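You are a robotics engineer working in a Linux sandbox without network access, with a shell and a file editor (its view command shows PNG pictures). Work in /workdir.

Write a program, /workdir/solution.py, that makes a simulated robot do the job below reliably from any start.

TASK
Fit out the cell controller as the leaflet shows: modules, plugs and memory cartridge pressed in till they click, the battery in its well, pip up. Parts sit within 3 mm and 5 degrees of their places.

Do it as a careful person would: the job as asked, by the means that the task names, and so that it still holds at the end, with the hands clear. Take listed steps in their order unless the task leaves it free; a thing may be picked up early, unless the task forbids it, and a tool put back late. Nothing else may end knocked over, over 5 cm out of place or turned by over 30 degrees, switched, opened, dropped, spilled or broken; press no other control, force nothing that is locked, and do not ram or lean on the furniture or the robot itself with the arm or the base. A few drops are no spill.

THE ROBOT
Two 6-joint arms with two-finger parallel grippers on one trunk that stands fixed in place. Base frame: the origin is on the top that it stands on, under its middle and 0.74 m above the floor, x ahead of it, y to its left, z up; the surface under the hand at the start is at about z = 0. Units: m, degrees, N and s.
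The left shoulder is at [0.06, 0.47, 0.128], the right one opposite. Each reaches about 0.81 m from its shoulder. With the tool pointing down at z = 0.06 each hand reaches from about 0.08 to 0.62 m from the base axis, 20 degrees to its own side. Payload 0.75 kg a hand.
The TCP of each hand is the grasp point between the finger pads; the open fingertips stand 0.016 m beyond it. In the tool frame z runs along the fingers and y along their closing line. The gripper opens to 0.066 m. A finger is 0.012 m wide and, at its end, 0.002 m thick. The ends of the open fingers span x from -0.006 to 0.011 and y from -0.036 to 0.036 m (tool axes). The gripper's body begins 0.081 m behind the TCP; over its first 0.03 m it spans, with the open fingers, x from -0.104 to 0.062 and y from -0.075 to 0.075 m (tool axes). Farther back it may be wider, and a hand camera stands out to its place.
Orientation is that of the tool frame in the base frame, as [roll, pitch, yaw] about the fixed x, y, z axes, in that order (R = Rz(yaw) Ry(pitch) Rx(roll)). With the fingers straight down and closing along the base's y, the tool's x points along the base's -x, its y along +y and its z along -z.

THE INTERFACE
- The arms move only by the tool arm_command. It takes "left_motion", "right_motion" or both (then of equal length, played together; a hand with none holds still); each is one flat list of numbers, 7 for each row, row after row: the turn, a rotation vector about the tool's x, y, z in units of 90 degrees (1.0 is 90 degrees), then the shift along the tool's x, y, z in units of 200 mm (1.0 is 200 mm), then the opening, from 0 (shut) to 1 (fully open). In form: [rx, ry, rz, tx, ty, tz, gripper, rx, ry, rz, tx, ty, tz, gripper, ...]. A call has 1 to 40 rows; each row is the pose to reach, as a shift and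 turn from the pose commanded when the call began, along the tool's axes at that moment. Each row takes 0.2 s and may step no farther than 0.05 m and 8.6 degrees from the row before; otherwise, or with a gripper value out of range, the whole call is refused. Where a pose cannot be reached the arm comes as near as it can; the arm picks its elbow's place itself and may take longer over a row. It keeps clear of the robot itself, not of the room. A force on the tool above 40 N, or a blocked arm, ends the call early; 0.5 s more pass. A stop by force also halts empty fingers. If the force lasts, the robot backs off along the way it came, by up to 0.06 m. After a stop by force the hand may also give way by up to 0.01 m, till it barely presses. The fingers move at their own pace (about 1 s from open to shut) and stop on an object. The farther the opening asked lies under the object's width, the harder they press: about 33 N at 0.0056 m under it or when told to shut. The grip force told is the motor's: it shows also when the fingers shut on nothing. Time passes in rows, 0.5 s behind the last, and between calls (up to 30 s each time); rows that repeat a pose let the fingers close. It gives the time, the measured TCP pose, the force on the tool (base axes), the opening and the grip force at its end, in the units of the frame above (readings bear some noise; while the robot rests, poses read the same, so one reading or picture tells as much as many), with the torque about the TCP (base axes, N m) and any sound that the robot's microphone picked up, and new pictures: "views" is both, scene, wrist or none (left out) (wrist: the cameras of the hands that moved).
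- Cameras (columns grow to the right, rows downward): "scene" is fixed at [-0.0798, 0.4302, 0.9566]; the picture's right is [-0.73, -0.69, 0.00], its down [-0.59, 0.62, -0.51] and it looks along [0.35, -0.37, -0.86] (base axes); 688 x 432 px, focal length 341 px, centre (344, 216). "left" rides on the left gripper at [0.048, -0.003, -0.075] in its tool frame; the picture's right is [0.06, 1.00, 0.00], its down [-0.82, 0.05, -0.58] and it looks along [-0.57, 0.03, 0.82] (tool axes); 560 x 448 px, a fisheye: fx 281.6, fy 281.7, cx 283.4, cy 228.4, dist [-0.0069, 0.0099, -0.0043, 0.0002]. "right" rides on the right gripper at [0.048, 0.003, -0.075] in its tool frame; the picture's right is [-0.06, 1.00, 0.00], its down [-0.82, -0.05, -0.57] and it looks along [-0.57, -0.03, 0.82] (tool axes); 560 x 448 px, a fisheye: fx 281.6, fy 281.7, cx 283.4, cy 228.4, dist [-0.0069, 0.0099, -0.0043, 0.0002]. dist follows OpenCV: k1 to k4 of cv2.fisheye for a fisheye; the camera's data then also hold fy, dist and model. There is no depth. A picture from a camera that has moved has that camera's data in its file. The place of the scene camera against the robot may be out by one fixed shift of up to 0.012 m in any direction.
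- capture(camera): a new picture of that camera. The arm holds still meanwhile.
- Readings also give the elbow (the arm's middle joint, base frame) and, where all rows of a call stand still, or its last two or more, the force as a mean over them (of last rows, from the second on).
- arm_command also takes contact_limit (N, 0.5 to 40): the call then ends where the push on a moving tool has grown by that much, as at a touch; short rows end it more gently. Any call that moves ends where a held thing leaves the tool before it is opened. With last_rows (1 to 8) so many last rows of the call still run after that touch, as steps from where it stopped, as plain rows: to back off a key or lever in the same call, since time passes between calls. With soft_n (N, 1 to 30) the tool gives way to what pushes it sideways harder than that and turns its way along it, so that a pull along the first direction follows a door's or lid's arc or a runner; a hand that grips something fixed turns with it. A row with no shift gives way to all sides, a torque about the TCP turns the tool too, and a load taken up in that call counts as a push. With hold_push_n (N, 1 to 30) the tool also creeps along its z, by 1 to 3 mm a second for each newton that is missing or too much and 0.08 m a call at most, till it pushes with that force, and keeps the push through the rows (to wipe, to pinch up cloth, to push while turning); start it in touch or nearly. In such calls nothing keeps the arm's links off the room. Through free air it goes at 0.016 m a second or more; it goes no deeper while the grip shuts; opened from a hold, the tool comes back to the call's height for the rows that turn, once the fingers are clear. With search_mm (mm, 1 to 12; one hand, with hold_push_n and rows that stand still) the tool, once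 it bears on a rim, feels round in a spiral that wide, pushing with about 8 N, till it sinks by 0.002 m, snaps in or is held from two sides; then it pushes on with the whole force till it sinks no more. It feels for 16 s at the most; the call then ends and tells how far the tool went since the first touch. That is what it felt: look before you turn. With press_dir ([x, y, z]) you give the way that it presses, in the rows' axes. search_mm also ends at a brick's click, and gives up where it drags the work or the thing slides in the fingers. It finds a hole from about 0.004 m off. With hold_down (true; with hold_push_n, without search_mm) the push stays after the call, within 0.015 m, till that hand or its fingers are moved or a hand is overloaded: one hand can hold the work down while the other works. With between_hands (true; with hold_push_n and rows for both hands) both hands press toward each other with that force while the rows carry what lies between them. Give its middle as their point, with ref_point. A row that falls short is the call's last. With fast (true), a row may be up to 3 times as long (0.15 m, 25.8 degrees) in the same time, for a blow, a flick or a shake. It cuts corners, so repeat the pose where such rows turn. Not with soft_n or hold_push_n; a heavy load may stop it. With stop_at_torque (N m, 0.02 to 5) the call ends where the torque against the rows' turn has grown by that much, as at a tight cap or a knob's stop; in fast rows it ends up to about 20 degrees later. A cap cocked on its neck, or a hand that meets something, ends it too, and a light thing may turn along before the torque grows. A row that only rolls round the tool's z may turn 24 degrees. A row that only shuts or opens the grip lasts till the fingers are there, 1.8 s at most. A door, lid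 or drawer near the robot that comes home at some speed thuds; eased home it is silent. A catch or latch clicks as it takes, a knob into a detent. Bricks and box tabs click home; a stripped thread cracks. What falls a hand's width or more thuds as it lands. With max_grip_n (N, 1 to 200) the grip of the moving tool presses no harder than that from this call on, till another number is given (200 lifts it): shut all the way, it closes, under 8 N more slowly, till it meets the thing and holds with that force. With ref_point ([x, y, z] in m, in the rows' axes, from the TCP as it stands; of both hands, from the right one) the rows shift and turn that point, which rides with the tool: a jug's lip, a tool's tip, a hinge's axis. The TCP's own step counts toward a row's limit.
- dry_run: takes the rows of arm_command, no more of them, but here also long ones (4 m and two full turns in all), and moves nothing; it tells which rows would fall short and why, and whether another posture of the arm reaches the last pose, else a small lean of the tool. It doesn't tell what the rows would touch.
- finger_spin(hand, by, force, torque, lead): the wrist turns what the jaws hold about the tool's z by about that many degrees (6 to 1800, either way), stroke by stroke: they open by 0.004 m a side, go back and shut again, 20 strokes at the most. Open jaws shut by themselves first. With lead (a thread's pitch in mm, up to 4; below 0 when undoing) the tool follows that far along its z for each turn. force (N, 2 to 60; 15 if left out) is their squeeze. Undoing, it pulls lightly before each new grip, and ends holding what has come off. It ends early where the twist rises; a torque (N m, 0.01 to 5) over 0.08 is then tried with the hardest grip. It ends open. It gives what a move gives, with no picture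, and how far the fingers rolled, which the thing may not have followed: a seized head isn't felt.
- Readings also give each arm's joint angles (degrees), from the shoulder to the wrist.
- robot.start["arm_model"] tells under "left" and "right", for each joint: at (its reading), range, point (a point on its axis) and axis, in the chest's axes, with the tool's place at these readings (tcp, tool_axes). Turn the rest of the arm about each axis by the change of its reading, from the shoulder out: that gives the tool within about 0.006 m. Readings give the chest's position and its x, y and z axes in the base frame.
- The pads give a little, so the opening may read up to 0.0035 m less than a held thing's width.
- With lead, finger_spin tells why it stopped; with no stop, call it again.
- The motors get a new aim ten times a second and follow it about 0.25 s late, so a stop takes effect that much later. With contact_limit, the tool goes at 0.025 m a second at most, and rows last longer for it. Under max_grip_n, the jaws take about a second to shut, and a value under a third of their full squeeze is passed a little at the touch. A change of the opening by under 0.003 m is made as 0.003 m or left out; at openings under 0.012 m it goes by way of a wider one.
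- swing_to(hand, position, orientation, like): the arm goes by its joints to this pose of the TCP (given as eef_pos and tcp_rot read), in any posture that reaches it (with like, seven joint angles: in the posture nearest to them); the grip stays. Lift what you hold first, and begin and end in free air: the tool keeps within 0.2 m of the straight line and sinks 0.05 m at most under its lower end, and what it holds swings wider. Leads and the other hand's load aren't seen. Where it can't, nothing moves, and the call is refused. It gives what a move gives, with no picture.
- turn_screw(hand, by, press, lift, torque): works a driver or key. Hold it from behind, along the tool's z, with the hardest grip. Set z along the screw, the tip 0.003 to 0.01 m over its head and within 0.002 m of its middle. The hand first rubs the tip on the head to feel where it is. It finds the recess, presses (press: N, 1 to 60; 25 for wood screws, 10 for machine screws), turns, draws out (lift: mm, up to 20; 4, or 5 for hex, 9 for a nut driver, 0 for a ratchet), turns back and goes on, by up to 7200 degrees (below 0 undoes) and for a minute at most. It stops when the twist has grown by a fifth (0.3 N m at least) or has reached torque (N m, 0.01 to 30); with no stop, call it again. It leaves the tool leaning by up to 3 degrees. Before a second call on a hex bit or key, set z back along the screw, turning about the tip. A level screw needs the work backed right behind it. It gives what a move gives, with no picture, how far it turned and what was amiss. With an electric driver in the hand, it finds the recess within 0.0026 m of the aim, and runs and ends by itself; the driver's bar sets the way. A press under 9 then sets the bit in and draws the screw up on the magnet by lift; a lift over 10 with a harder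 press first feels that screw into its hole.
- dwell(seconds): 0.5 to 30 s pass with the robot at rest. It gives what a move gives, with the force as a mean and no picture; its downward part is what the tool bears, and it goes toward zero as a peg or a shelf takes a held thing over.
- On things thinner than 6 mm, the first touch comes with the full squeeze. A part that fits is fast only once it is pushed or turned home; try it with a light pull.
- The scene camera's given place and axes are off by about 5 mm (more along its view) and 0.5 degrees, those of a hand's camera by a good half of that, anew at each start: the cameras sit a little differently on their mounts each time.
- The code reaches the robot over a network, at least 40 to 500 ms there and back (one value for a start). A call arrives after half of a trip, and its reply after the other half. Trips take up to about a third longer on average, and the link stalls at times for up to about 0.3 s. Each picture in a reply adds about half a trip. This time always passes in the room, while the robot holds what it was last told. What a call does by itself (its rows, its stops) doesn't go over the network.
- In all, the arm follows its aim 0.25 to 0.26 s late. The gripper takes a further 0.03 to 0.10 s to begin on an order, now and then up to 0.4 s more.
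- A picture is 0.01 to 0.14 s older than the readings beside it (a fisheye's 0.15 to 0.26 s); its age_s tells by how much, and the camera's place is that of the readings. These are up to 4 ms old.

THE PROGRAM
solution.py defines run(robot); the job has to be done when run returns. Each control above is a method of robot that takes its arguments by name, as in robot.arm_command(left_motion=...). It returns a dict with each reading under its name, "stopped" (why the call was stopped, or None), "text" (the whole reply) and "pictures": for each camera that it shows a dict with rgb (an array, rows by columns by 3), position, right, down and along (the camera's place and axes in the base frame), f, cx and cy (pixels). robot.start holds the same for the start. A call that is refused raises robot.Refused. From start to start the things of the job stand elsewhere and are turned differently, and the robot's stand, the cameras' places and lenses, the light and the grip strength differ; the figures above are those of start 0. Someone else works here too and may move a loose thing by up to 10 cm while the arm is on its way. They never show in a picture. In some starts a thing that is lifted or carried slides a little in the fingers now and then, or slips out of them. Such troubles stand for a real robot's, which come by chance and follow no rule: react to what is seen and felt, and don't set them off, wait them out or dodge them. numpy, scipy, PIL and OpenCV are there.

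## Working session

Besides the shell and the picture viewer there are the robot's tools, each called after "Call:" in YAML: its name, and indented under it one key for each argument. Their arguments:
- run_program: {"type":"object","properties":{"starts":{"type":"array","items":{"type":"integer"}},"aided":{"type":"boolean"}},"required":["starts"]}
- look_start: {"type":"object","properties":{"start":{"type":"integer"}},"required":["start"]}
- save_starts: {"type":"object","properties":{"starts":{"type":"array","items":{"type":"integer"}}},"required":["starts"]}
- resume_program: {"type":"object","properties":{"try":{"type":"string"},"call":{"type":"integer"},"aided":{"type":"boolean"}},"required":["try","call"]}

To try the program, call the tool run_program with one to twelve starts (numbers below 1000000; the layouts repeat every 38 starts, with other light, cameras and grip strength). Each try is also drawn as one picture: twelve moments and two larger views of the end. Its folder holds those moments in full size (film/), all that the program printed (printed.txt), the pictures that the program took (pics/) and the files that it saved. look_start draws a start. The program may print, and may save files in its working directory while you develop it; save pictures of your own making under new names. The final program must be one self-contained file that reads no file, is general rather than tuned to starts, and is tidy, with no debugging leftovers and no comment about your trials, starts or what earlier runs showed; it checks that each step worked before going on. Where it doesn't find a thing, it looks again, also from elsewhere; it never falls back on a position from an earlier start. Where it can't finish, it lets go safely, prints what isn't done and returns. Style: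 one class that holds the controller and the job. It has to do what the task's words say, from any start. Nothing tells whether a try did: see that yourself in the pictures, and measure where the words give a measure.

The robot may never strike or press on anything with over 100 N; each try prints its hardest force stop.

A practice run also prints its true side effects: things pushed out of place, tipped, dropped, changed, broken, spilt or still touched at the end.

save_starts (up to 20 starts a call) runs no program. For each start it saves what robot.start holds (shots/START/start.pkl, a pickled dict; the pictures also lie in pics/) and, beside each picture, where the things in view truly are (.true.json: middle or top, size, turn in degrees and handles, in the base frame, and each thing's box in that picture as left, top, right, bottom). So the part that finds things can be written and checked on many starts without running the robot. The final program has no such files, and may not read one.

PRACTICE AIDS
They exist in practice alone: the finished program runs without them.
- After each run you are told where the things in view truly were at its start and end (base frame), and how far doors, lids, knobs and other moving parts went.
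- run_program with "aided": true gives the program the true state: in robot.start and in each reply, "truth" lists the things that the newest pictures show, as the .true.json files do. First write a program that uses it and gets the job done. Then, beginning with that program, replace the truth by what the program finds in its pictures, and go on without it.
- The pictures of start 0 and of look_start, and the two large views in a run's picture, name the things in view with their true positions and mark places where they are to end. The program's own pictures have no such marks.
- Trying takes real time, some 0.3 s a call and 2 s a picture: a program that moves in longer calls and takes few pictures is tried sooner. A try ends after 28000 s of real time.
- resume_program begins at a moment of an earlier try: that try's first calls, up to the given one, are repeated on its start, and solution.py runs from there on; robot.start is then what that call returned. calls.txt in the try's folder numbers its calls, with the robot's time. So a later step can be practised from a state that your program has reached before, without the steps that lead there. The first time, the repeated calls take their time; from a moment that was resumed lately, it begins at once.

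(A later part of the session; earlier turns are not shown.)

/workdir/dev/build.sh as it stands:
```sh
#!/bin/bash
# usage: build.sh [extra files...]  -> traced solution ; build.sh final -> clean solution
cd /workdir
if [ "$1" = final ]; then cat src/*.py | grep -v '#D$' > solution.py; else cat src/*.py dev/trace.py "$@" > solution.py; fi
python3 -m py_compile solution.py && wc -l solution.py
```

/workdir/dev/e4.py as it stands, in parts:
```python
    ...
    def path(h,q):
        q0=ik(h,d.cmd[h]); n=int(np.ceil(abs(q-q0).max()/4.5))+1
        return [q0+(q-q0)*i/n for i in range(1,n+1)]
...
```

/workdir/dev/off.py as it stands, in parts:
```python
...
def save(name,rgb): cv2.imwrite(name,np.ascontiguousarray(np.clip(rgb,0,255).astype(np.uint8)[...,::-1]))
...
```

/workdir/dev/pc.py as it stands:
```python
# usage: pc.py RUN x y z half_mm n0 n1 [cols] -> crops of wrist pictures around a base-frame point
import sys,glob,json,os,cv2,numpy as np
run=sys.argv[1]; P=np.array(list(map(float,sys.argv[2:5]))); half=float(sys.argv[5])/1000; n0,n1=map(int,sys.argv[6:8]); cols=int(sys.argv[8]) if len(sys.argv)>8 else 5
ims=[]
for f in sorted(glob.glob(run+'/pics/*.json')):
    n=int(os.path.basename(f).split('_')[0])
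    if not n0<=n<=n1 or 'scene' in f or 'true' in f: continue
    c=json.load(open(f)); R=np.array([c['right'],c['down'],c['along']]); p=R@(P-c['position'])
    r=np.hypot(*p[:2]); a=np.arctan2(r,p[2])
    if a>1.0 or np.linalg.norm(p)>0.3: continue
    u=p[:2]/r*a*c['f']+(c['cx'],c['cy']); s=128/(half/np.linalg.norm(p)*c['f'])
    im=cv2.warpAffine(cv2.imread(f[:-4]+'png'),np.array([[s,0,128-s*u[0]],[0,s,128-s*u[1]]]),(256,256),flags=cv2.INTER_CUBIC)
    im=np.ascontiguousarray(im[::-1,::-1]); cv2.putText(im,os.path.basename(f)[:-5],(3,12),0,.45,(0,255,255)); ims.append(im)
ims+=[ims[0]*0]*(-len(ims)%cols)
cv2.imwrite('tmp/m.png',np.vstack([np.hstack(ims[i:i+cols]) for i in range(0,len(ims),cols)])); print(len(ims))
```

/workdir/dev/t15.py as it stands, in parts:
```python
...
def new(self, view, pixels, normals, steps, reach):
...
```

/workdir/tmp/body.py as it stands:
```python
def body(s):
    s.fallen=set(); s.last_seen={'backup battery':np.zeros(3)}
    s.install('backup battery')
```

View /workdir/tmp/m.png

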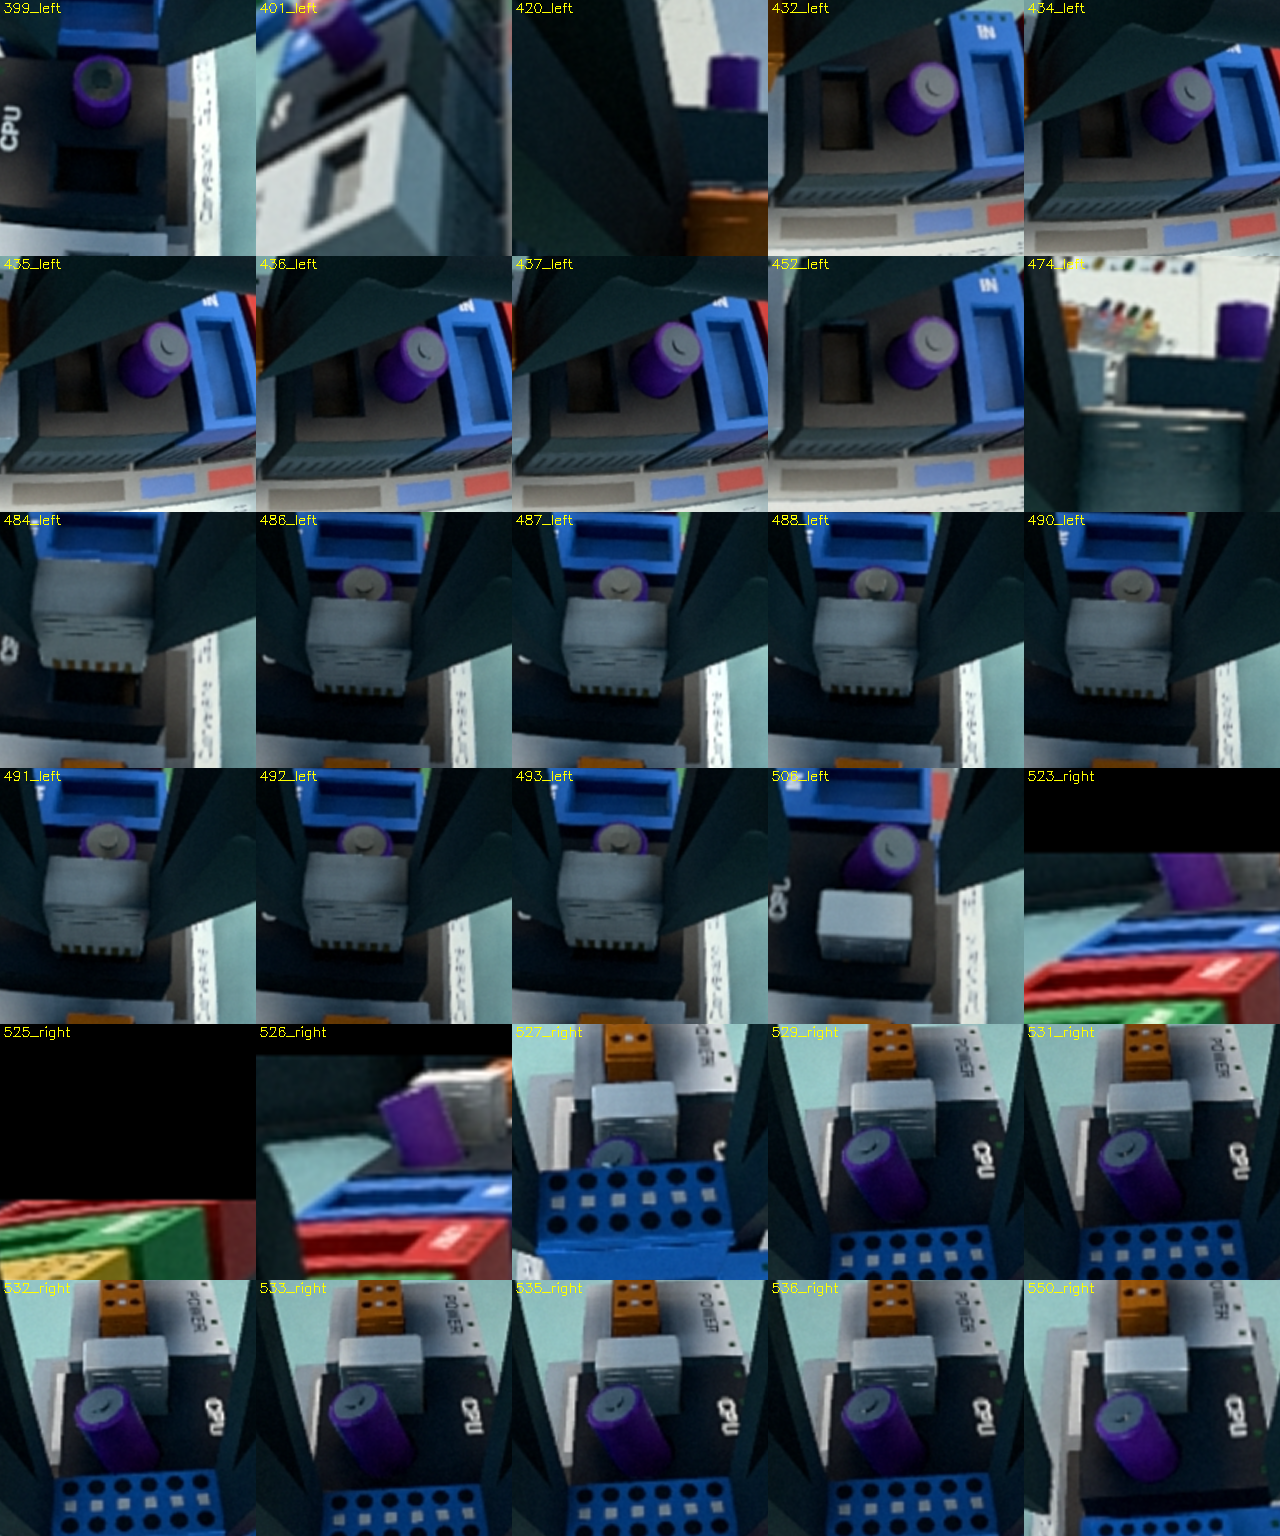

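```bash
cd /workdir; ls runs/032_start311/pics | grep png | tr '\n' ' ' | sed 's/.png//g' | cut -c1300-3000; python3 dev/pc.py runs/032_start311 0.288 0.058 0.075 35 425 480 5
```

```text
 389_right 390_right 391_right 393_right 395_right 407_right 409_right 412_right 414_right 415_right 416_right 422_right 425_right 426_right 427_right 429_right 430_right 443_right 446_left 449_left 452_left 453_left 454_left 456_left 457_left 458_left 459_left 460_left 468_left 470_left 472_left 474_left 477_left 480_left 482_left 485_right 487_right 493_left 495_left 498_right 500_right 503_right 505_right 508_right 509_right 518_left 520_left 524_right 526_right 528_right 533_left 537_right 539_right 541_right 543_right 545_right 548_left 554_left 557_right 559_right 561_right 563_right 565_right 567_right 574_left 576_left 579_right 581_right 583_right 586_right 588_right 
20
```

View /workdir/tmp/m.png

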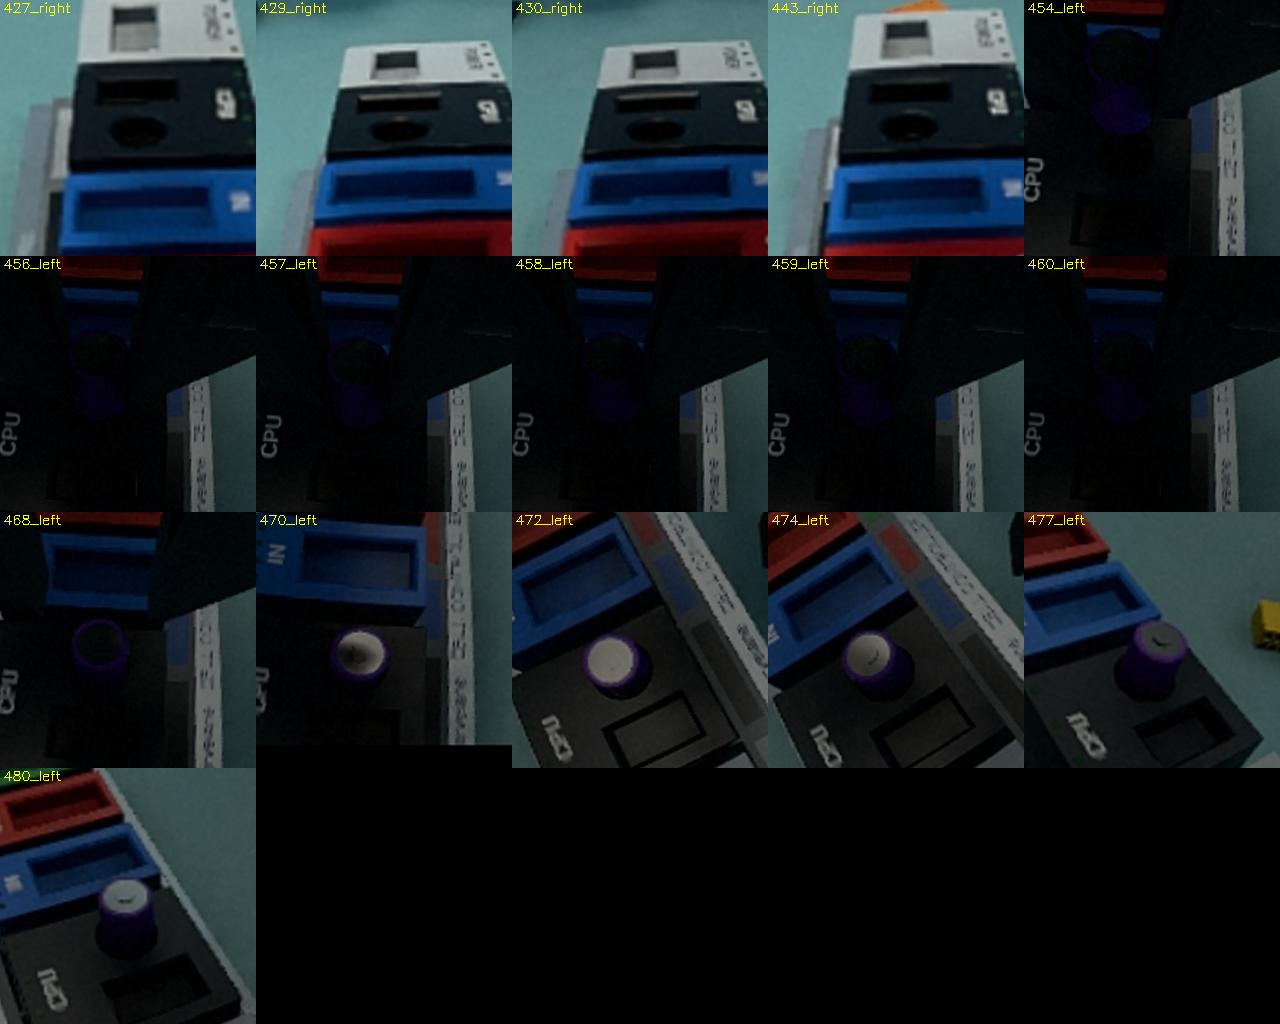

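```bash
cd /workdir; python3 - <<'E'
import glob,cv2,numpy as np,os
def tab(f):
    im=cv2.GaussianBlur(cv2.imread(f)[...,::-1].astype(np.float32),(0,0),.7)[::3,::3].reshape(-1,3)
    r,g,b=np.log(im+6).T
    t=(abs(r-g+.33)<.2)&(abs(b-g-.03)<.14)&(g>3.6)
    return np.median(im[t],0) if t.sum()>1700 else None
rows=[]
for d in sorted(glob.glob('runs/03[0-2]*')+glob.glob('runs/02[345]*')):
    out=[]
    for h in('left','right'):
        fs=sorted(glob.glob(d+'/pics/*_%s.png'%h)); fs=fs[::max(1,len(fs)//10)]
        T=np.array([t for t in map(tab,fs) if t is not None])
        out+=[*np.median(T,0),T[:,1].min()] if len(T) else [0]*4
    rows.append((min(out[1],out[5]),d,np.round(out)))
for r in sorted(rows,key=lambda r:r[0])[:10]+sorted(rows,key=lambda r:r[0])[-3:]: print(r[1],r[2])
print(len(rows),np.percentile([r[0] for r in rows],[10,50,90]))
from PIL import Image
fs=sorted(glob.glob('runs/032_start311/pics/*_left.png'))[1:40:10]+sorted(glob.glob('runs/032_start311/pics/*_right.png'))[2:22:10]
im=Image.new('RGB',(1680,896))
for i,f in enumerate(fs): im.paste(Image.open(f),((i%3)*560,(i//3)*448))
im.resize((1260,672)).save('tmp/a.png'); print(fs)
E
```

```text
runs/032_start311 [ 46.  64.  67.  56. 106. 151. 153. 131.]
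runs/032_start309 [ 91. 126. 136. 121.  89. 120. 120.  94.]
runs/031_start188 [102. 141. 148. 122.  90. 127. 131. 116.]
runs/023_start39 [ 97. 131. 131. 106. 112. 147. 140. 136.]
runs/032_start315 [ 93. 131. 138. 119. 114. 163. 169. 144.]
runs/030_start227 [ 90. 131. 136. 114. 121. 153. 153. 142.]
runs/025_start138 [ 97. 131. 137. 100. 117. 151. 148. 121.]
runs/031_start193 [103. 132. 131. 114. 109. 150. 153. 133.]
runs/031_start195 [ 95. 132. 131.  97. 107. 153. 157. 135.]
runs/030_start240 [ 95. 134. 131. 107. 124. 165. 162. 155.]
runs/024_start76 [152. 203. 214. 153. 145. 188. 193. 176.]
runs/032_start314 [140. 189. 194. 147. 154. 211. 220. 175.]
runs/024_start87 [172. 238. 254. 196. 135. 190. 203. 160.]
60 [131.20534668 155.79052734 175.85427551]
['runs/032_start311/pics/008_left.png', 'runs/032_start311/pics/074_left.png', 'runs/032_start311/pics/117_left.png', 'runs/032_start311/pics/173_left.png', 'runs/032_start311/pics/040_right.png', 'runs/032_start311/pics/068_right.png']
```

View /workdir/tmp/a.png

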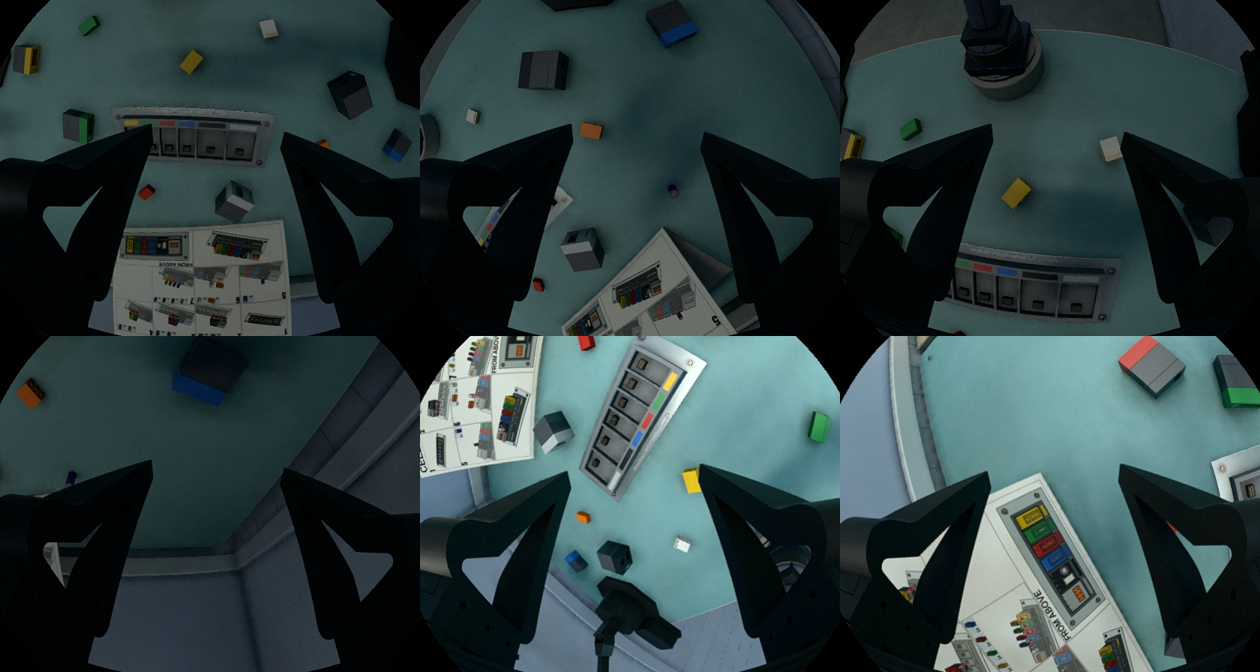

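Call:
save_starts:
  starts: [1000,1001,1002,1003,1004,1005,1006,1007,1008,1009,1010,1011,1012,1013,1014,1015,1016,1017,1018,1019]

```text
shots/1000: start.pkl, pics/000_scene.true.json, pics/000_right.true.json, pics/000_left.true.json
shots/1001: start.pkl, pics/000_scene.true.json, pics/000_right.true.json, pics/000_left.true.json
shots/1002: start.pkl, pics/000_scene.true.json, pics/000_right.true.json, pics/000_left.true.json
shots/1003: start.pkl, pics/000_scene.true.json, pics/000_right.true.json, pics/000_left.true.json
shots/1004: start.pkl, pics/000_scene.true.json, pics/000_right.true.json, pics/000_left.true.json
shots/1005: start.pkl, pics/000_scene.true.json, pics/000_right.true.json, pics/000_left.true.json
shots/1006: start.pkl, pics/000_scene.true.json, pics/000_right.true.json, pics/000_left.true.json
shots/1007: start.pkl, pics/000_scene.true.json, pics/000_right.true.json, pics/000_left.true.json
shots/1008: start.pkl, pics/000_scene.true.json, pics/000_right.true.json, pics/000_left.true.json
shots/1009: start.pkl, pics/000_scene.true.json, pics/000_right.true.json, pics/000_left.true.json
shots/1010: start.pkl, pics/000_scene.true.json, pics/000_right.true.json, pics/000_left.true.json
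shots/1011: start.pkl, pics/000_scene.true.json, pics/000_right.true.json, pics/000_left.true.json
shots/1012: start.pkl, pics/000_scene.true.json, pics/000_right.true.json, pics/000_left.true.json
shots/1013: start.pkl, pics/000_scene.true.json, pics/000_right.true.json, pics/000_left.true.json
shots/1014: start.pkl, pics/000_scene.true.json, pics/000_right.true.json, pics/000_left.true.json
shots/1015: start.pkl, pics/000_scene.true.json, pics/000_right.true.json, pics/000_left.true.json
shots/1016: start.pkl, pics/000_scene.true.json, pics/000_right.true.json, pics/000_left.true.json
shots/1017: start.pkl, pics/000_scene.true.json, pics/000_right.true.json, pics/000_left.true.json
shots/1018: start.pkl, pics/000_scene.true.json, pics/000_right.true.json, pics/000_left.true.json
shots/1019: start.pkl, pics/000_scene.true.json, pics/000_right.true.json, pics/000_left.true.json
```

```bash
cd /workdir; ls shots | wc -l; ls shots | tr '\n' ' '; ls shots/1000 shots/1000/pics; ls -d runs/*/ | wc -l
```

```text
60
0 1 10 1000 1001 1002 1003 1004 1005 1006 1007 1008 1009 1010 1011 1012 1013 1014 1015 1016 1017 1018 1019 11 12 13 14 15 16 17 18 19 2 20 21 22 23 24 25 26 27 28 29 3 30 31 32 33 34 35 36 37 38 39 4 5 6 7 8 9 shots/1000:
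pics
start.pkl

shots/1000/pics:
000_left.json
000_left.png
000_left.true.json
000_right.json
000_right.png
000_right.true.json
000_scene.json
000_scene.png
000_scene.true.json
134
```

Call:
save_starts:
  starts: [1020,1021,1022,1023,1024,1025,1026,1027,1028,1029,1030,1031,1032,1033,1034,1035,1036,1037,1038,1039]

```text
shots/1020: start.pkl, pics/000_scene.true.json, pics/000_right.true.json, pics/000_left.true.json
shots/1021: start.pkl, pics/000_scene.true.json, pics/000_right.true.json, pics/000_left.true.json
shots/1022: start.pkl, pics/000_scene.true.json, pics/000_right.true.json, pics/000_left.true.json
shots/1023: start.pkl, pics/000_scene.true.json, pics/000_right.true.json, pics/000_left.true.json
shots/1024: start.pkl, pics/000_scene.true.json, pics/000_right.true.json, pics/000_left.true.json
shots/1025: start.pkl, pics/000_scene.true.json, pics/000_right.true.json, pics/000_left.true.json
shots/1026: start.pkl, pics/000_scene.true.json, pics/000_right.true.json, pics/000_left.true.json
shots/1027: start.pkl, pics/000_scene.true.json, pics/000_right.true.json, pics/000_left.true.json
shots/1028: start.pkl, pics/000_scene.true.json, pics/000_right.true.json, pics/000_left.true.json
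shots/1029: start.pkl, pics/000_scene.true.json, pics/000_right.true.json, pics/000_left.true.json
shots/1030: start.pkl, pics/000_scene.true.json, pics/000_right.true.json, pics/000_left.true.json
shots/1031: start.pkl, pics/000_scene.true.json, pics/000_right.true.json, pics/000_left.true.json
shots/1032: start.pkl, pics/000_scene.true.json, pics/000_right.true.json, pics/000_left.true.json
shots/1033: start.pkl, pics/000_scene.true.json, pics/000_right.true.json, pics/000_left.true.json
shots/1034: start.pkl, pics/000_scene.true.json, pics/000_right.true.json, pics/000_left.true.json
shots/1035: start.pkl, pics/000_scene.true.json, pics/000_right.true.json, pics/000_left.true.json
shots/1036: start.pkl, pics/000_scene.true.json, pics/000_right.true.json, pics/000_left.true.json
shots/1037: start.pkl, pics/000_scene.true.json, pics/000_right.true.json, pics/000_left.true.json
shots/1038: start.pkl, pics/000_scene.true.json, pics/000_right.true.json, pics/000_left.true.json
shots/1039: start.pkl, pics/000_scene.true.json, pics/000_right.true.json, pics/000_left.true.json
```

Call:
save_starts:
  starts: [1040,1041,1042,1043,1044,1045,1046,1047,1048,1049,1050,1051,1052,1053,1054,1055,1056,1057,1058,1059]

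```text
shots/1040: start.pkl, pics/000_scene.true.json, pics/000_right.true.json, pics/000_left.true.json
shots/1041: start.pkl, pics/000_scene.true.json, pics/000_right.true.json, pics/000_left.true.json
shots/1042: start.pkl, pics/000_scene.true.json, pics/000_right.true.json, pics/000_left.true.json
shots/1043: start.pkl, pics/000_scene.true.json, pics/000_right.true.json, pics/000_left.true.json
shots/1044: start.pkl, pics/000_scene.true.json, pics/000_right.true.json, pics/000_left.true.json
shots/1045: start.pkl, pics/000_scene.true.json, pics/000_right.true.json, pics/000_left.true.json
shots/1046: start.pkl, pics/000_scene.true.json, pics/000_right.true.json, pics/000_left.true.json
shots/1047: start.pkl, pics/000_scene.true.json, pics/000_right.true.json, pics/000_left.true.json
shots/1048: start.pkl, pics/000_scene.true.json, pics/000_right.true.json, pics/000_left.true.json
shots/1049: start.pkl, pics/000_scene.true.json, pics/000_right.true.json, pics/000_left.true.json
shots/1050: start.pkl, pics/000_scene.true.json, pics/000_right.true.json, pics/000_left.true.json
shots/1051: start.pkl, pics/000_scene.true.json, pics/000_right.true.json, pics/000_left.true.json
shots/1052: start.pkl, pics/000_scene.true.json, pics/000_right.true.json, pics/000_left.true.json
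shots/1053: start.pkl, pics/000_scene.true.json, pics/000_right.true.json, pics/000_left.true.json
shots/1054: start.pkl, pics/000_scene.true.json, pics/000_right.true.json, pics/000_left.true.json
shots/1055: start.pkl, pics/000_scene.true.json, pics/000_right.true.json, pics/000_left.true.json
shots/1056: start.pkl, pics/000_scene.true.json, pics/000_right.true.json, pics/000_left.true.json
shots/1057: start.pkl, pics/000_scene.true.json, pics/000_right.true.json, pics/000_left.true.json
shots/1058: start.pkl, pics/000_scene.true.json, pics/000_right.true.json, pics/000_left.true.json
shots/1059: start.pkl, pics/000_scene.true.json, pics/000_right.true.json, pics/000_left.true.json
```

Call:
save_starts:
  starts: [1060,1061,1062,1063,1064,1065,1066,1067,1068,1069,1070,1071,1072,1073,1074,1075,1076,1077,1078,1079]

```text
shots/1060: start.pkl, pics/000_scene.true.json, pics/000_right.true.json, pics/000_left.true.json
shots/1061: start.pkl, pics/000_scene.true.json, pics/000_right.true.json, pics/000_left.true.json
shots/1062: start.pkl, pics/000_scene.true.json, pics/000_right.true.json, pics/000_left.true.json
shots/1063: start.pkl, pics/000_scene.true.json, pics/000_right.true.json, pics/000_left.true.json
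shots/1064: start.pkl, pics/000_scene.true.json, pics/000_right.true.json, pics/000_left.true.json
shots/1065: start.pkl, pics/000_scene.true.json, pics/000_right.true.json, pics/000_left.true.json
shots/1066: start.pkl, pics/000_scene.true.json, pics/000_right.true.json, pics/000_left.true.json
shots/1067: start.pkl, pics/000_scene.true.json, pics/000_right.true.json, pics/000_left.true.json
shots/1068: start.pkl, pics/000_scene.true.json, pics/000_right.true.json, pics/000_left.true.json
shots/1069: start.pkl, pics/000_scene.true.json, pics/000_right.true.json, pics/000_left.true.json
shots/1070: start.pkl, pics/000_scene.true.json, pics/000_right.true.json, pics/000_left.true.json
shots/1071: start.pkl, pics/000_scene.true.json, pics/000_right.true.json, pics/000_left.true.json
shots/1072: start.pkl, pics/000_scene.true.json, pics/000_right.true.json, pics/000_left.true.json
shots/1073: start.pkl, pics/000_scene.true.json, pics/000_right.true.json, pics/000_left.true.json
shots/1074: start.pkl, pics/000_scene.true.json, pics/000_right.true.json, pics/000_left.true.json
shots/1075: start.pkl, pics/000_scene.true.json, pics/000_right.true.json, pics/000_left.true.json
shots/1076: start.pkl, pics/000_scene.true.json, pics/000_right.true.json, pics/000_left.true.json
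shots/1077: start.pkl, pics/000_scene.true.json, pics/000_right.true.json, pics/000_left.true.json
shots/1078: start.pkl, pics/000_scene.true.json, pics/000_right.true.json, pics/000_left.true.json
shots/1079: start.pkl, pics/000_scene.true.json, pics/000_right.true.json, pics/000_left.true.json
```

Call:
save_starts:
  starts: [1080,1081,1082,1083,1084,1085,1086,1087,1088,1089,1090,1091,1092,1093,1094,1095,1096,1097,1098,1099]

```text
shots/1080: start.pkl, pics/000_scene.true.json, pics/000_right.true.json, pics/000_left.true.json
shots/1081: start.pkl, pics/000_scene.true.json, pics/000_right.true.json, pics/000_left.true.json
shots/1082: start.pkl, pics/000_scene.true.json, pics/000_right.true.json, pics/000_left.true.json
shots/1083: start.pkl, pics/000_scene.true.json, pics/000_right.true.json, pics/000_left.true.json
shots/1084: start.pkl, pics/000_scene.true.json, pics/000_right.true.json, pics/000_left.true.json
shots/1085: start.pkl, pics/000_scene.true.json, pics/000_right.true.json, pics/000_left.true.json
shots/1086: start.pkl, pics/000_scene.true.json, pics/000_right.true.json, pics/000_left.true.json
shots/1087: start.pkl, pics/000_scene.true.json, pics/000_right.true.json, pics/000_left.true.json
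shots/1088: start.pkl, pics/000_scene.true.json, pics/000_right.true.json, pics/000_left.true.json
shots/1089: start.pkl, pics/000_scene.true.json, pics/000_right.true.json, pics/000_left.true.json
shots/1090: start.pkl, pics/000_scene.true.json, pics/000_right.true.json, pics/000_left.true.json
shots/1091: start.pkl, pics/000_scene.true.json, pics/000_right.true.json, pics/000_left.true.json
shots/1092: start.pkl, pics/000_scene.true.json, pics/000_right.true.json, pics/000_left.true.json
shots/1093: start.pkl, pics/000_scene.true.json, pics/000_right.true.json, pics/000_left.true.json
shots/1094: start.pkl, pics/000_scene.true.json, pics/000_right.true.json, pics/000_left.true.json
shots/1095: start.pkl, pics/000_scene.true.json, pics/000_right.true.json, pics/000_left.true.json
shots/1096: start.pkl, pics/000_scene.true.json, pics/000_right.true.json, pics/000_left.true.json
shots/1097: start.pkl, pics/000_scene.true.json, pics/000_right.true.json, pics/000_left.true.json
shots/1098: start.pkl, pics/000_scene.true.json, pics/000_right.true.json, pics/000_left.true.json
shots/1099: start.pkl, pics/000_scene.true.json, pics/000_right.true.json, pics/000_left.true.json
```

```bash
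cd /workdir; cat > dev/expo.py <<'E'
import glob,cv2,numpy as np,os,re
seen={}
for d in sorted(glob.glob('runs/*_start*')+glob.glob('shots/*')):
    n=int(re.search(r'(\d+)$',d).group(1))
    if os.path.exists(d+'/pics/000_left.png'): seen.setdefault(n,d)
rows=[]
for n,d in seen.items():
    for h in('left','right'):
        raw=cv2.imread(d+'/pics/000_%s.png'%h)[...,::-1].astype(np.float32)
        sm=cv2.GaussianBlur(raw,(0,0),.7); im=sm[::3,::3].reshape(-1,3)
        r,g,b=np.log(im+2).T
        t=(abs(r-g+.33)<.2)&(abs(b-g-.03)<.14)&(g>3.4)
        m=np.median(im[t],0) if t.sum()>500 else np.zeros(3)+1
        noise=np.median(abs(raw-sm)[::3,::3].reshape(-1,3)[t,1]) if t.sum()>500 else 0
        rows.append((n,h=='right',*m,t.sum(),np.log(m[0]/m[1]),np.log(m[2]/m[1]),noise,np.percentile(im[:,1],90)))
R=np.array(rows); np.set_printoptions(precision=2,suppress=True,linewidth=200)
print(len(R))
for c,nm in((3,'green'),(6,'r-g'),(7,'b-g'),(8,'noise'),(5,'count'),(9,'p90')):
    o=np.argsort(R[:,c]); print(nm,np.percentile(R[:,c],[5,50,95])); 
    print('  low ',[(int(R[i,0]),'LR'[int(R[i,1])],round(float(R[i,c]),2)) for i in o[:9]]); print('  high',[(int(R[i,0]),'LR'[int(R[i,1])],round(float(R[i,c]),2)) for i in o[-9:]])
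E
python3 dev/expo.py
```

```text
432
green [121.06 150.39 191.27]
  low  [(311, 'L', 65.3), (195, 'L', 105.95), (309, 'R', 106.27), (240, 'L', 106.72), (138, 'L', 110.73), (1086, 'L', 112.61), (1047, 'L', 114.23), (1035, 'L', 115.32), (183, 'L', 115.63)]
  high [(1068, 'R', 205.07), (87, 'R', 206.33), (8, 'R', 208.5), (1084, 'R', 208.72), (1093, 'R', 210.87), (312, 'R', 211.06), (132, 'R', 216.47), (1006, 'R', 222.84), (243, 'R', 246.78)]
r-g [-0.4  -0.32 -0.26]
  low  [(184, 'L', -0.44), (306, 'L', -0.44), (1089, 'L', -0.44), (133, 'L', -0.44), (1013, 'L', -0.44), (1014, 'L', -0.43), (225, 'L', -0.43), (309, 'L', -0.43), (1098, 'L', -0.42)]
  high [(1036, 'R', -0.25), (131, 'L', -0.25), (1093, 'R', -0.24), (1019, 'R', -0.24), (15, 'R', -0.23), (1032, 'L', -0.22), (36, 'R', -0.22), (1084, 'R', -0.21), (304, 'R', -0.19)]
b-g [-0.02  0.04  0.09]
  low  [(1091, 'R', -0.06), (304, 'R', -0.06), (15, 'R', -0.05), (192, 'R', -0.04), (1037, 'R', -0.04), (130, 'R', -0.04), (1051, 'R', -0.04), (39, 'R', -0.04), (1091, 'L', -0.03)]
  high [(132, 'L', 0.1), (42, 'L', 0.1), (1097, 'L', 0.1), (1013, 'L', 0.11), (1029, 'L', 0.11), (1026, 'L', 0.11), (19, 'L', 0.11), (306, 'L', 0.11), (43, 'R', 0.11)]
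noise [0.33 0.53 1.  ]
  low  [(39, 'R', 0.3), (1019, 'R', 0.31), (1092, 'L', 0.31), (135, 'L', 0.31), (23, 'R', 0.31), (83, 'R', 0.31), (39, 'L', 0.32), (186, 'R', 0.32), (1038, 'L', 0.32)]
  high [(28, 'L', 1.04), (1093, 'L', 1.04), (1051, 'L', 1.04), (1077, 'L', 1.05), (1072, 'L', 1.06), (1064, 'R', 1.07), (1033, 'R', 1.07), (139, 'R', 1.09), (1095, 'R', 1.13)]
count [ 9958.85 12176.5  15372.55]
  low  [(1099, 'R', 7371.0), (73, 'R', 7421.0), (225, 'R', 7518.0), (1023, 'R', 7804.0), (1061, 'R', 7820.0), (138, 'L', 8411.0), (35, 'R', 8707.0), (1078, 'R', 8835.0), (1046, 'R', 8956.0)]
  high [(5, 'R', 16098.0), (252, 'L', 16123.0), (1031, 'R', 16240.0), (59, 'L', 16328.0), (194, 'L', 16539.0), (240, 'L', 16618.0), (13, 'L', 16673.0), (188, 'R', 16968.0), (1039, 'L', 17331.0)]
p90 [165.97 197.86 239.63]
  low  [(311, 'L', 90.11), (240, 'L', 146.65), (138, 'L', 146.94), (309, 'R', 149.52), (138, 'R', 151.54), (195, 'L', 152.86), (1097, 'L', 155.23), (1047, 'L', 155.51), (86, 'L', 155.88)]
  high [(312, 'R', 251.94), (226, 'L', 252.06), (54, 'L', 252.73), (1093, 'R', 252.85), (132, 'R', 253.39), (1084, 'R', 254.33), (1006, 'R', 254.41), (76, 'L', 254.69), (243, 'R', 254.74)]
```

```bash
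cd /workdir; cat dev/mkres.py; cat dev/trace.py; cat dev/drop.py; cat dev/sm.sh; awk '$1>=436 && $1<=470' runs/032_start310/calls.txt | tr '\n' ';'
```

```text
# usage: mkres.py run call body.py -> traced solution that resumes with the logged state
import sys, pickle, base64, subprocess, zlib
D=pickle.load(open('runs/'+sys.argv[1]+'/data.pkl','rb')); n=int(sys.argv[2])
v=[v for v in D['views'] if v['n']<=n][-1]
start=dict(D['start']); start['pictures']={k:{a:(b if a!='rgb' else b[:,:,:1]*0) for a,b in p.items()} for k,p in start['pictures'].items()}
S=dict(start=start,cov=D['cov'],v={k:x for k,x in v.items() if k!='jpg'})
open('tmp/res.py','w').write('''
import base64, zlib
STATE = pickle.loads(zlib.decompress(base64.b64decode(%r)))
def resumed(robot):
    spy = Spy(robot); now = robot.start; spy.start = STATE['start']; v = STATE['v']; spy.n = %d; spy.TR = dict(v['truth'])
    s = Traced(spy); s.take(now); s.covariance = STATE['cov']
    s.errors, s.rack, s.leaflet, s.where, s.fitted, s.load, s.grip, s.first_grip, s.table_colour, s.tumbled, s.working = [v[k] for k in 'errors rack leaflet where fitted load grip first_grip table tumbled hand'.split()]
    s.opening = {h: 0.0 if s.load and h == s.working else min(1.0, now[h + '_grip_width'] / 0.066) for h in HANDS}
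    s.refuge = s.load and s.resting(s.load, apply(s.rack, np.array([0, -0.1, 0])), 'upright', 0)
    return s
def run(robot):
    s = resumed(robot)
    try: body(s)
    except Exception: s.note(traceback.format_exc()); print('exception')
    finally: s.note('END t=%%.0f cpu=%%.0f' %% (s.robot.t, time.process_time())); s.dump()
'''%(base64.b64encode(zlib.compress(pickle.dumps(S))),n))
subprocess.run(['dev/build.sh','tmp/res.py',sys.argv[3]])


import pickle, time, sys, traceback, re
np.set_printoptions(precision=2, suppress=True, linewidth=200)
LOG = open('log.txt', 'w')
class Spy:
    def __init__(s, robot):
        s.r = robot; s.start = robot.start; s.Refused = robot.Refused; s.log = []; s.n = 0; s.t = 0
        s.TR = {t['name']: t for t in robot.start.get('truth') or []}; s.fresh = set()
    def __getattr__(s, name):
        def f(**kw):
            s.n += 1
            r = getattr(s.r, name)(**kw)
            s.log.append((name, kw, {k: v for k, v in r.items() if k != 'pictures'}))
            s.t = r.get('t', s.t)
            if r.get('pictures'):
                s.TR.update({t['name']: t for t in r.get('truth') or []}); s.fresh = {t['name'] for t in r.get('truth') or []}
            x = [l for l in r['text'].split('\n') if not re.match(r'(t:|left_|right_|chest|left joints|right joints|truth)', l)]
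            if name != 'dry_run' and (r.get('stopped') or any('heard' in l or 'reach' in l for l in x)):
                print(s.n, '   !!', name, ' | '.join(x)[:260], file=LOG, flush=True)
            return r
        return f
class Traced(Fitter):
    views = []
    def note(s, *a):
        print(s.robot.n, *[round(float(x), 4) if isinstance(x, (float, np.floating)) else np.array2string(x, precision=3 if abs(x).max() < 1 and len(x) < 4 else 2) if isinstance(x, np.ndarray) else x for x in a], file=LOG, flush=True)
    def err(s, name, T):
        t = s.robot.TR.get(name)
        if t is None or T is None: return ''
        return 'err %s%s tilt %.0f/%s' % (np.round((T[:3, 3] - t['centre']) / MM, 1), '' if name in s.robot.fresh else '?', np.degrees(np.arccos(np.clip(T[2, 2], -1, 1))), t['tilt'])
    def note_pose(s, tag, name, T):
        s.note(tag, name, s.err(name, T), 't=%.0f' % s.robot.t if tag == 'DONE' else '')
    def note_grip(s, hand, score, merit):
        s.note('grip %.2f %.2f%s' % (score, merit, ' SLID' if s.has_slid() else ''), np.round(s.grip[:3, 3] / MM, 1), s.err(s.load, s.tool(hand) @ s.grip))
    def note_true(s, hand):
        pass
    def picture(s, hand):
        v = Fitter.picture(s, hand)
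        s.views.append(dict({k: x for k, x in v.items() if k not in ('smooth', 'open', 'rgb')}, jpg=cv2.imencode('.png', v['rgb'])[1] if KEEP else None, tag=sys._getframe(1).f_code.co_name, n=s.robot.n, truth=dict(s.robot.TR), load=s.load, grip=s.grip, first_grip=s.first_grip, grip_score=s.grip_score, origin=s.refuge, fallen=set(s.fallen), last_seen=dict(s.last_seen), inspected=set(s.inspected), where=dict(s.where), fitted=list(s.fitted), errors={h: e.copy() for h, e in s.errors.items()}, rack=s.rack, leaflet=s.leaflet, table=dict(s.table_colour), tumbled=set(s.tumbled)))
        return v
    def dump(s):
        pickle.dump(dict(views=s.views, errors=s.errors, rack=s.rack, mount=s.mount, log=s.robot.log, TR=s.robot.TR, start=s.robot.start, cov=s.covariance), open('data.pkl', 'wb'))
KEEP = True
def run(robot):
    s = Traced(Spy(robot))
    try:
        s.work()
    except Exception:
        s.note(traceback.format_exc()); print('exception')
    finally:
        s.note('END t=%.0f cpu=%.0f' % (s.robot.t, time.process_time())); s.dump()

DROP_P = 0.55
class Dropper(Traced):
    def __init__(s, r):
        Traced.__init__(s, r); s.done = set(); s.plan_drop = {}
        s.rr = np.random.default_rng(int(r.start['pictures']['left']['rgb'].sum()))
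        for n in PARTS:
            if s.rr.random() < DROP_P: s.plan_drop[n] = s.rr.choice(['way', 'way', 'high', 'high', 'low', 'low'])
    def let_fall(s, hand):
        name = s.load; s.note('DROP', name, s.plan_drop.pop(name), s.tool(hand)[:3, 3] - s.rack[:3, 3])
        w = s.gap(name, s.grip)
        s.set_fingers(hand, w + 0.006); s.take(s.robot.dwell(seconds=1))
        s.slide(hand, pose(0.07 * Z) @ s.tool(hand)); s.set_fingers(hand, 0)
        raise Trouble('dropped')
    def insert(s, hand, goal):
        name = s.load; kind = s.plan_drop.get(name)
        if kind:
            entry = (RACK_TOP if "module" in name else MODULE_TOP) * MM + HALF[name][2] - goal[2, 3]
            T = pose((0.066 if "module" in name else entry + 0.025) * Z) @ goal @ inv(s.grip)
            if kind == 'way':
                for _ in range(20):
                    U = pose(np.r_[s.rr.normal(size=2) * 0.022, 0.012], ) @ T @ pose(axes=turn(Z, s.rr.normal() * 25) @ turn(Y, s.rr.normal() * 8))
                    if s.slack(hand, s.joints_for(hand, U)) > 0: T = U; break
            if kind == 'high': T = pose(np.r_[s.rr.normal(size=2) * 0.002, 0]) @ T
            s.travel(hand, T, views='wrist')
            if kind == 'low': s.line_up(hand, goal, np.r_[s.rr.normal(size=2) * 0.001, entry + 0.005])
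            s.let_fall(hand)
        return Traced.insert(s, hand, goal)
def run(robot):
    s = Dropper(Spy(robot))
    try: s.work()
    except Exception: s.note(traceback.format_exc()); print('exception')
    finally: s.note('END t=%.0f cpu=%.0f' % (s.robot.t, time.process_time())); s.dump()
#!/bin/bash
# short summary of runs with that prefix
cd /workdir/runs
for d in $1*; do echo "== $d: $(grep -c DONE $d/log.txt) done, $(grep -c PLAN $d/log.txt) grips, sunk $(grep -h ' sunk ' $d/log.txt | awk '{printf "%s ",$3}') $(tail -1 $d/log.txt)"; grep -h "TROUBLE\|SLID\|lost\|Error\|!!" $d/log.txt | grep -v "heard: snap" | cut -c1-${2:-130} | head -${3:-25}; done
436 978.2 s arm_command;437 980.8 s arm_command;438 983.5 s arm_command;439 986.0 s arm_command;440 988.6 s arm_command;441 991.2 s arm_command;442 994.3 s arm_command;443 995.4 s arm_command;444 996.8 s arm_command;445 997.9 s arm_command;446 999.0 s arm_command;447 1000.0 s arm_command;448 1001.1 s arm_command;449 1002.2 s arm_command;450 1003.4 s arm_command;451 1004.3 s swing_to;452 1005.5 s arm_command;453 1006.8 s arm_command;454 1008.7 s arm_command;455 1013.3 s arm_command;456 1013.5 s dry_run;457 1016.9 s arm_command;458 1020.5 s dry_run;459 1020.9 s dry_run;460 1025.7 s arm_command;461 1027.8 s arm_command;462 1029.1 s arm_command;463 1031.1 s arm_command;464 1038.1 s arm_command;465 1040.5 s arm_command;466 1041.8 s arm_command;467 1043.7 s arm_command;468 1044.0 s dry_run;469 1044.3 s dry_run;470 1048.3 s arm_command;
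```

```bash
cd /workdir; cat > solution.py <<'E'
def show(robot, tag):
    r = robot.capture(camera="left")
    print(tag, r["left_eef_pos"], r["left_tcp_rot"], r["left_grip_width"], [(t["name"][:8], t["centre"], t["tilt"]) for t in r["truth"] if t["name"] in ("backup battery", "memory cartridge", "processor module")])
def run(robot):
    show(robot, "held")
    robot.arm_command(left_motion=[0,0,0,0,0,0,0.44]*2)
    show(robot, "open")
    for k in range(4):
        robot.arm_command(left_motion=[0,0,0,0,0,-0.04,0.44]*2)
        show(robot, "up")
E
```

```text
(no output)
```

Call:
resume_program:
  try: "032_start310"
  call: 452
  aided: true

```text
start 310: the program crashed; ended at 1006 s after 1 calls; force stops 0; side effects: plc memory is still touched; picture: runs/038_start310/film.png
truly, at the start (base frame, m): backup battery middle [0.152, 0.271, 0.013], turned 20.0 degrees; power module middle [0.221, 0.402, 0.022], turned -61.0 degrees; processor module middle [0.071, 0.286, 0.022], turned -12.0 degrees; input module middle [0.31, 0.434, 0.013], turned -75.0 degrees; output module middle [0.119, -0.28, 0.013], turned 67.0 degrees; analogue module middle [0.001, -0.128, 0.013], turned 157.0 degrees; safety module middle [0.265, 0.027, 0.013], turned 157.0 degrees; blue terminal plug middle [0.273, -0.142, 0.007], turned 117.0 degrees; red terminal plug middle [0.212, -0.231, 0.007], turned -65.0 degrees; green terminal plug middle [0.306, -0.212, 0.007], turned 19.0 degrees; yellow terminal plug middle [0.159, -0.137, 0.007], turned -140.0 degrees; orange supply plug middle [0.142, 0.34, 0.007], turned -138.0 degrees; memory cartridge middle [0.274, 0.205, 0.006], turned -8.0 degrees; leaflet middle [0.457, 0.168, 0.133], turned -95.0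 degrees
truly, at the end (base frame, m): backup battery middle [0.135, 0.108, 0.077], turned -8.0 degrees; power module middle [0.145, 0.166, 0.041], turned -90.0 degrees; processor module middle [0.145, 0.118, 0.041], turned -90.0 degrees; input module middle [0.145, 0.077, 0.041], turned -90.0 degrees; output module middle [0.145, 0.047, 0.041], turned -90.0 degrees; analogue module middle [0.145, 0.015, 0.041], turned -90.0 degrees; safety module middle [0.145, -0.016, 0.041], turned -90.0 degrees; blue terminal plug middle [0.273, -0.142, 0.007], turned 117.0 degrees; red terminal plug middle [0.212, -0.231, 0.007], turned -65.0 degrees; green terminal plug middle [0.306, -0.212, 0.007], turned 19.0 degrees; yellow terminal plug middle [0.159, -0.137, 0.007], turned -140.0 degrees; orange supply plug middle [0.137, 0.166, 0.072], turned -90.0 degrees; memory cartridge middle [0.137, 0.128, 0.076], turned -90.0 degrees; leaflet middle [0.457, 0.168, 0.133], turned -95.0 degrees
Traceback (most recent call last):
  File "solution.py", line 5, in run
    show(robot, "held")
    ~~~~^^^^^^^^^^^^^^^
  File "solution.py", line 3, in show
    print(tag, r["left_eef_pos"], r["left_tcp_rot"], r["left_grip_width"], [(t["name"][:8], t["centre"], t["tilt"]) for t in r["truth"] if t["name"] in ("backup battery", "memory cartridge", "processor module")])
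               ~^^^^^^^^^^^^^^^^
KeyError: 'left_eef_pos'
```

```bash
cd /workdir; cat > solution.py <<'E'
def run(robot):
    print(robot.start["text"][:420])
    r = robot.capture(camera="left")
    print([(t["name"][:8], t["centre"], t["tilt"]) for t in r["truth"] if t["name"] in ("backup battery", "memory cartridge", "processor module")])
E
```

```text
(no output)
```

Call:
resume_program:
  try: "032_start310"
  call: 449
  aided: true

```text
start 310: the program ran to its end; ended at 1003 s after 1 calls; force stops 0; side effects: plc memory is still touched; picture: runs/039_start310/film.png
truly, at the start (base frame, m): backup battery middle [0.152, 0.271, 0.013], turned 20.0 degrees; power module middle [0.221, 0.402, 0.022], turned -61.0 degrees; processor module middle [0.071, 0.286, 0.022], turned -12.0 degrees; input module middle [0.31, 0.434, 0.013], turned -75.0 degrees; output module middle [0.119, -0.28, 0.013], turned 67.0 degrees; analogue module middle [0.001, -0.128, 0.013], turned 157.0 degrees; safety module middle [0.265, 0.027, 0.013], turned 157.0 degrees; blue terminal plug middle [0.273, -0.142, 0.007], turned 117.0 degrees; red terminal plug middle [0.212, -0.231, 0.007], turned -65.0 degrees; green terminal plug middle [0.306, -0.212, 0.007], turned 19.0 degrees; yellow terminal plug middle [0.159, -0.137, 0.007], turned -140.0 degrees; orange supply plug middle [0.142, 0.34, 0.007], turned -138.0 degrees; memory cartridge middle [0.274, 0.205, 0.006], turned -8.0 degrees; leaflet middle [0.457, 0.168, 0.133], turned -95.0 degrees
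truly, at the end (base frame, m): backup battery middle [0.134, 0.108, 0.077], turned -8.0 degrees; power module middle [0.145, 0.166, 0.041], turned -90.0 degrees; processor module middle [0.145, 0.118, 0.041], turned -90.0 degrees; input module middle [0.145, 0.077, 0.041], turned -90.0 degrees; output module middle [0.145, 0.047, 0.041], turned -90.0 degrees; analogue module middle [0.145, 0.015, 0.041], turned -90.0 degrees; safety module middle [0.145, -0.016, 0.041], turned -90.0 degrees; blue terminal plug middle [0.273, -0.142, 0.007], turned 117.0 degrees; red terminal plug middle [0.212, -0.231, 0.007], turned -65.0 degrees; green terminal plug middle [0.306, -0.212, 0.007], turned 19.0 degrees; yellow terminal plug middle [0.159, -0.137, 0.007], turned -140.0 degrees; orange supply plug middle [0.137, 0.166, 0.072], turned -90.0 degrees; memory cartridge middle [0.137, 0.128, 0.076], turned -90.0 degrees; leaflet middle [0.457, 0.168, 0.133], turned -95.0 degrees
t: 1002.2
left_eef_pos: [0.1419, 0.1231, 0.0907]
left_tcp_rot: [177.9, -0.5, 89.4]
left_force: [-0.2, 1.2, 19.7]
left_torque: [0.17, -0.01, 0.05]
left_grip_width: 0.0208
left_gripper_force: 33.4
left_joint angles: [77.9, 5.2, 0.0, 110.7, -2.4, 64.2, -11.7]
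left_elbow: [0.0782, 0.3852, 0.421]
right_eef_pos: [0.2466, -0.4675, 0.2488]
right_tcp_rot: [178.2, -1.0, 176.0]
right_force: [0.3, 0.6, 0.0]
right_torque: [0.0, -
[('backup b', [0.134, 0.108, 0.077], 18), ('processo', [0.145, 0.118, 0.041], 1), ('memory c', [0.137, 0.128, 0.076], 0)]
```

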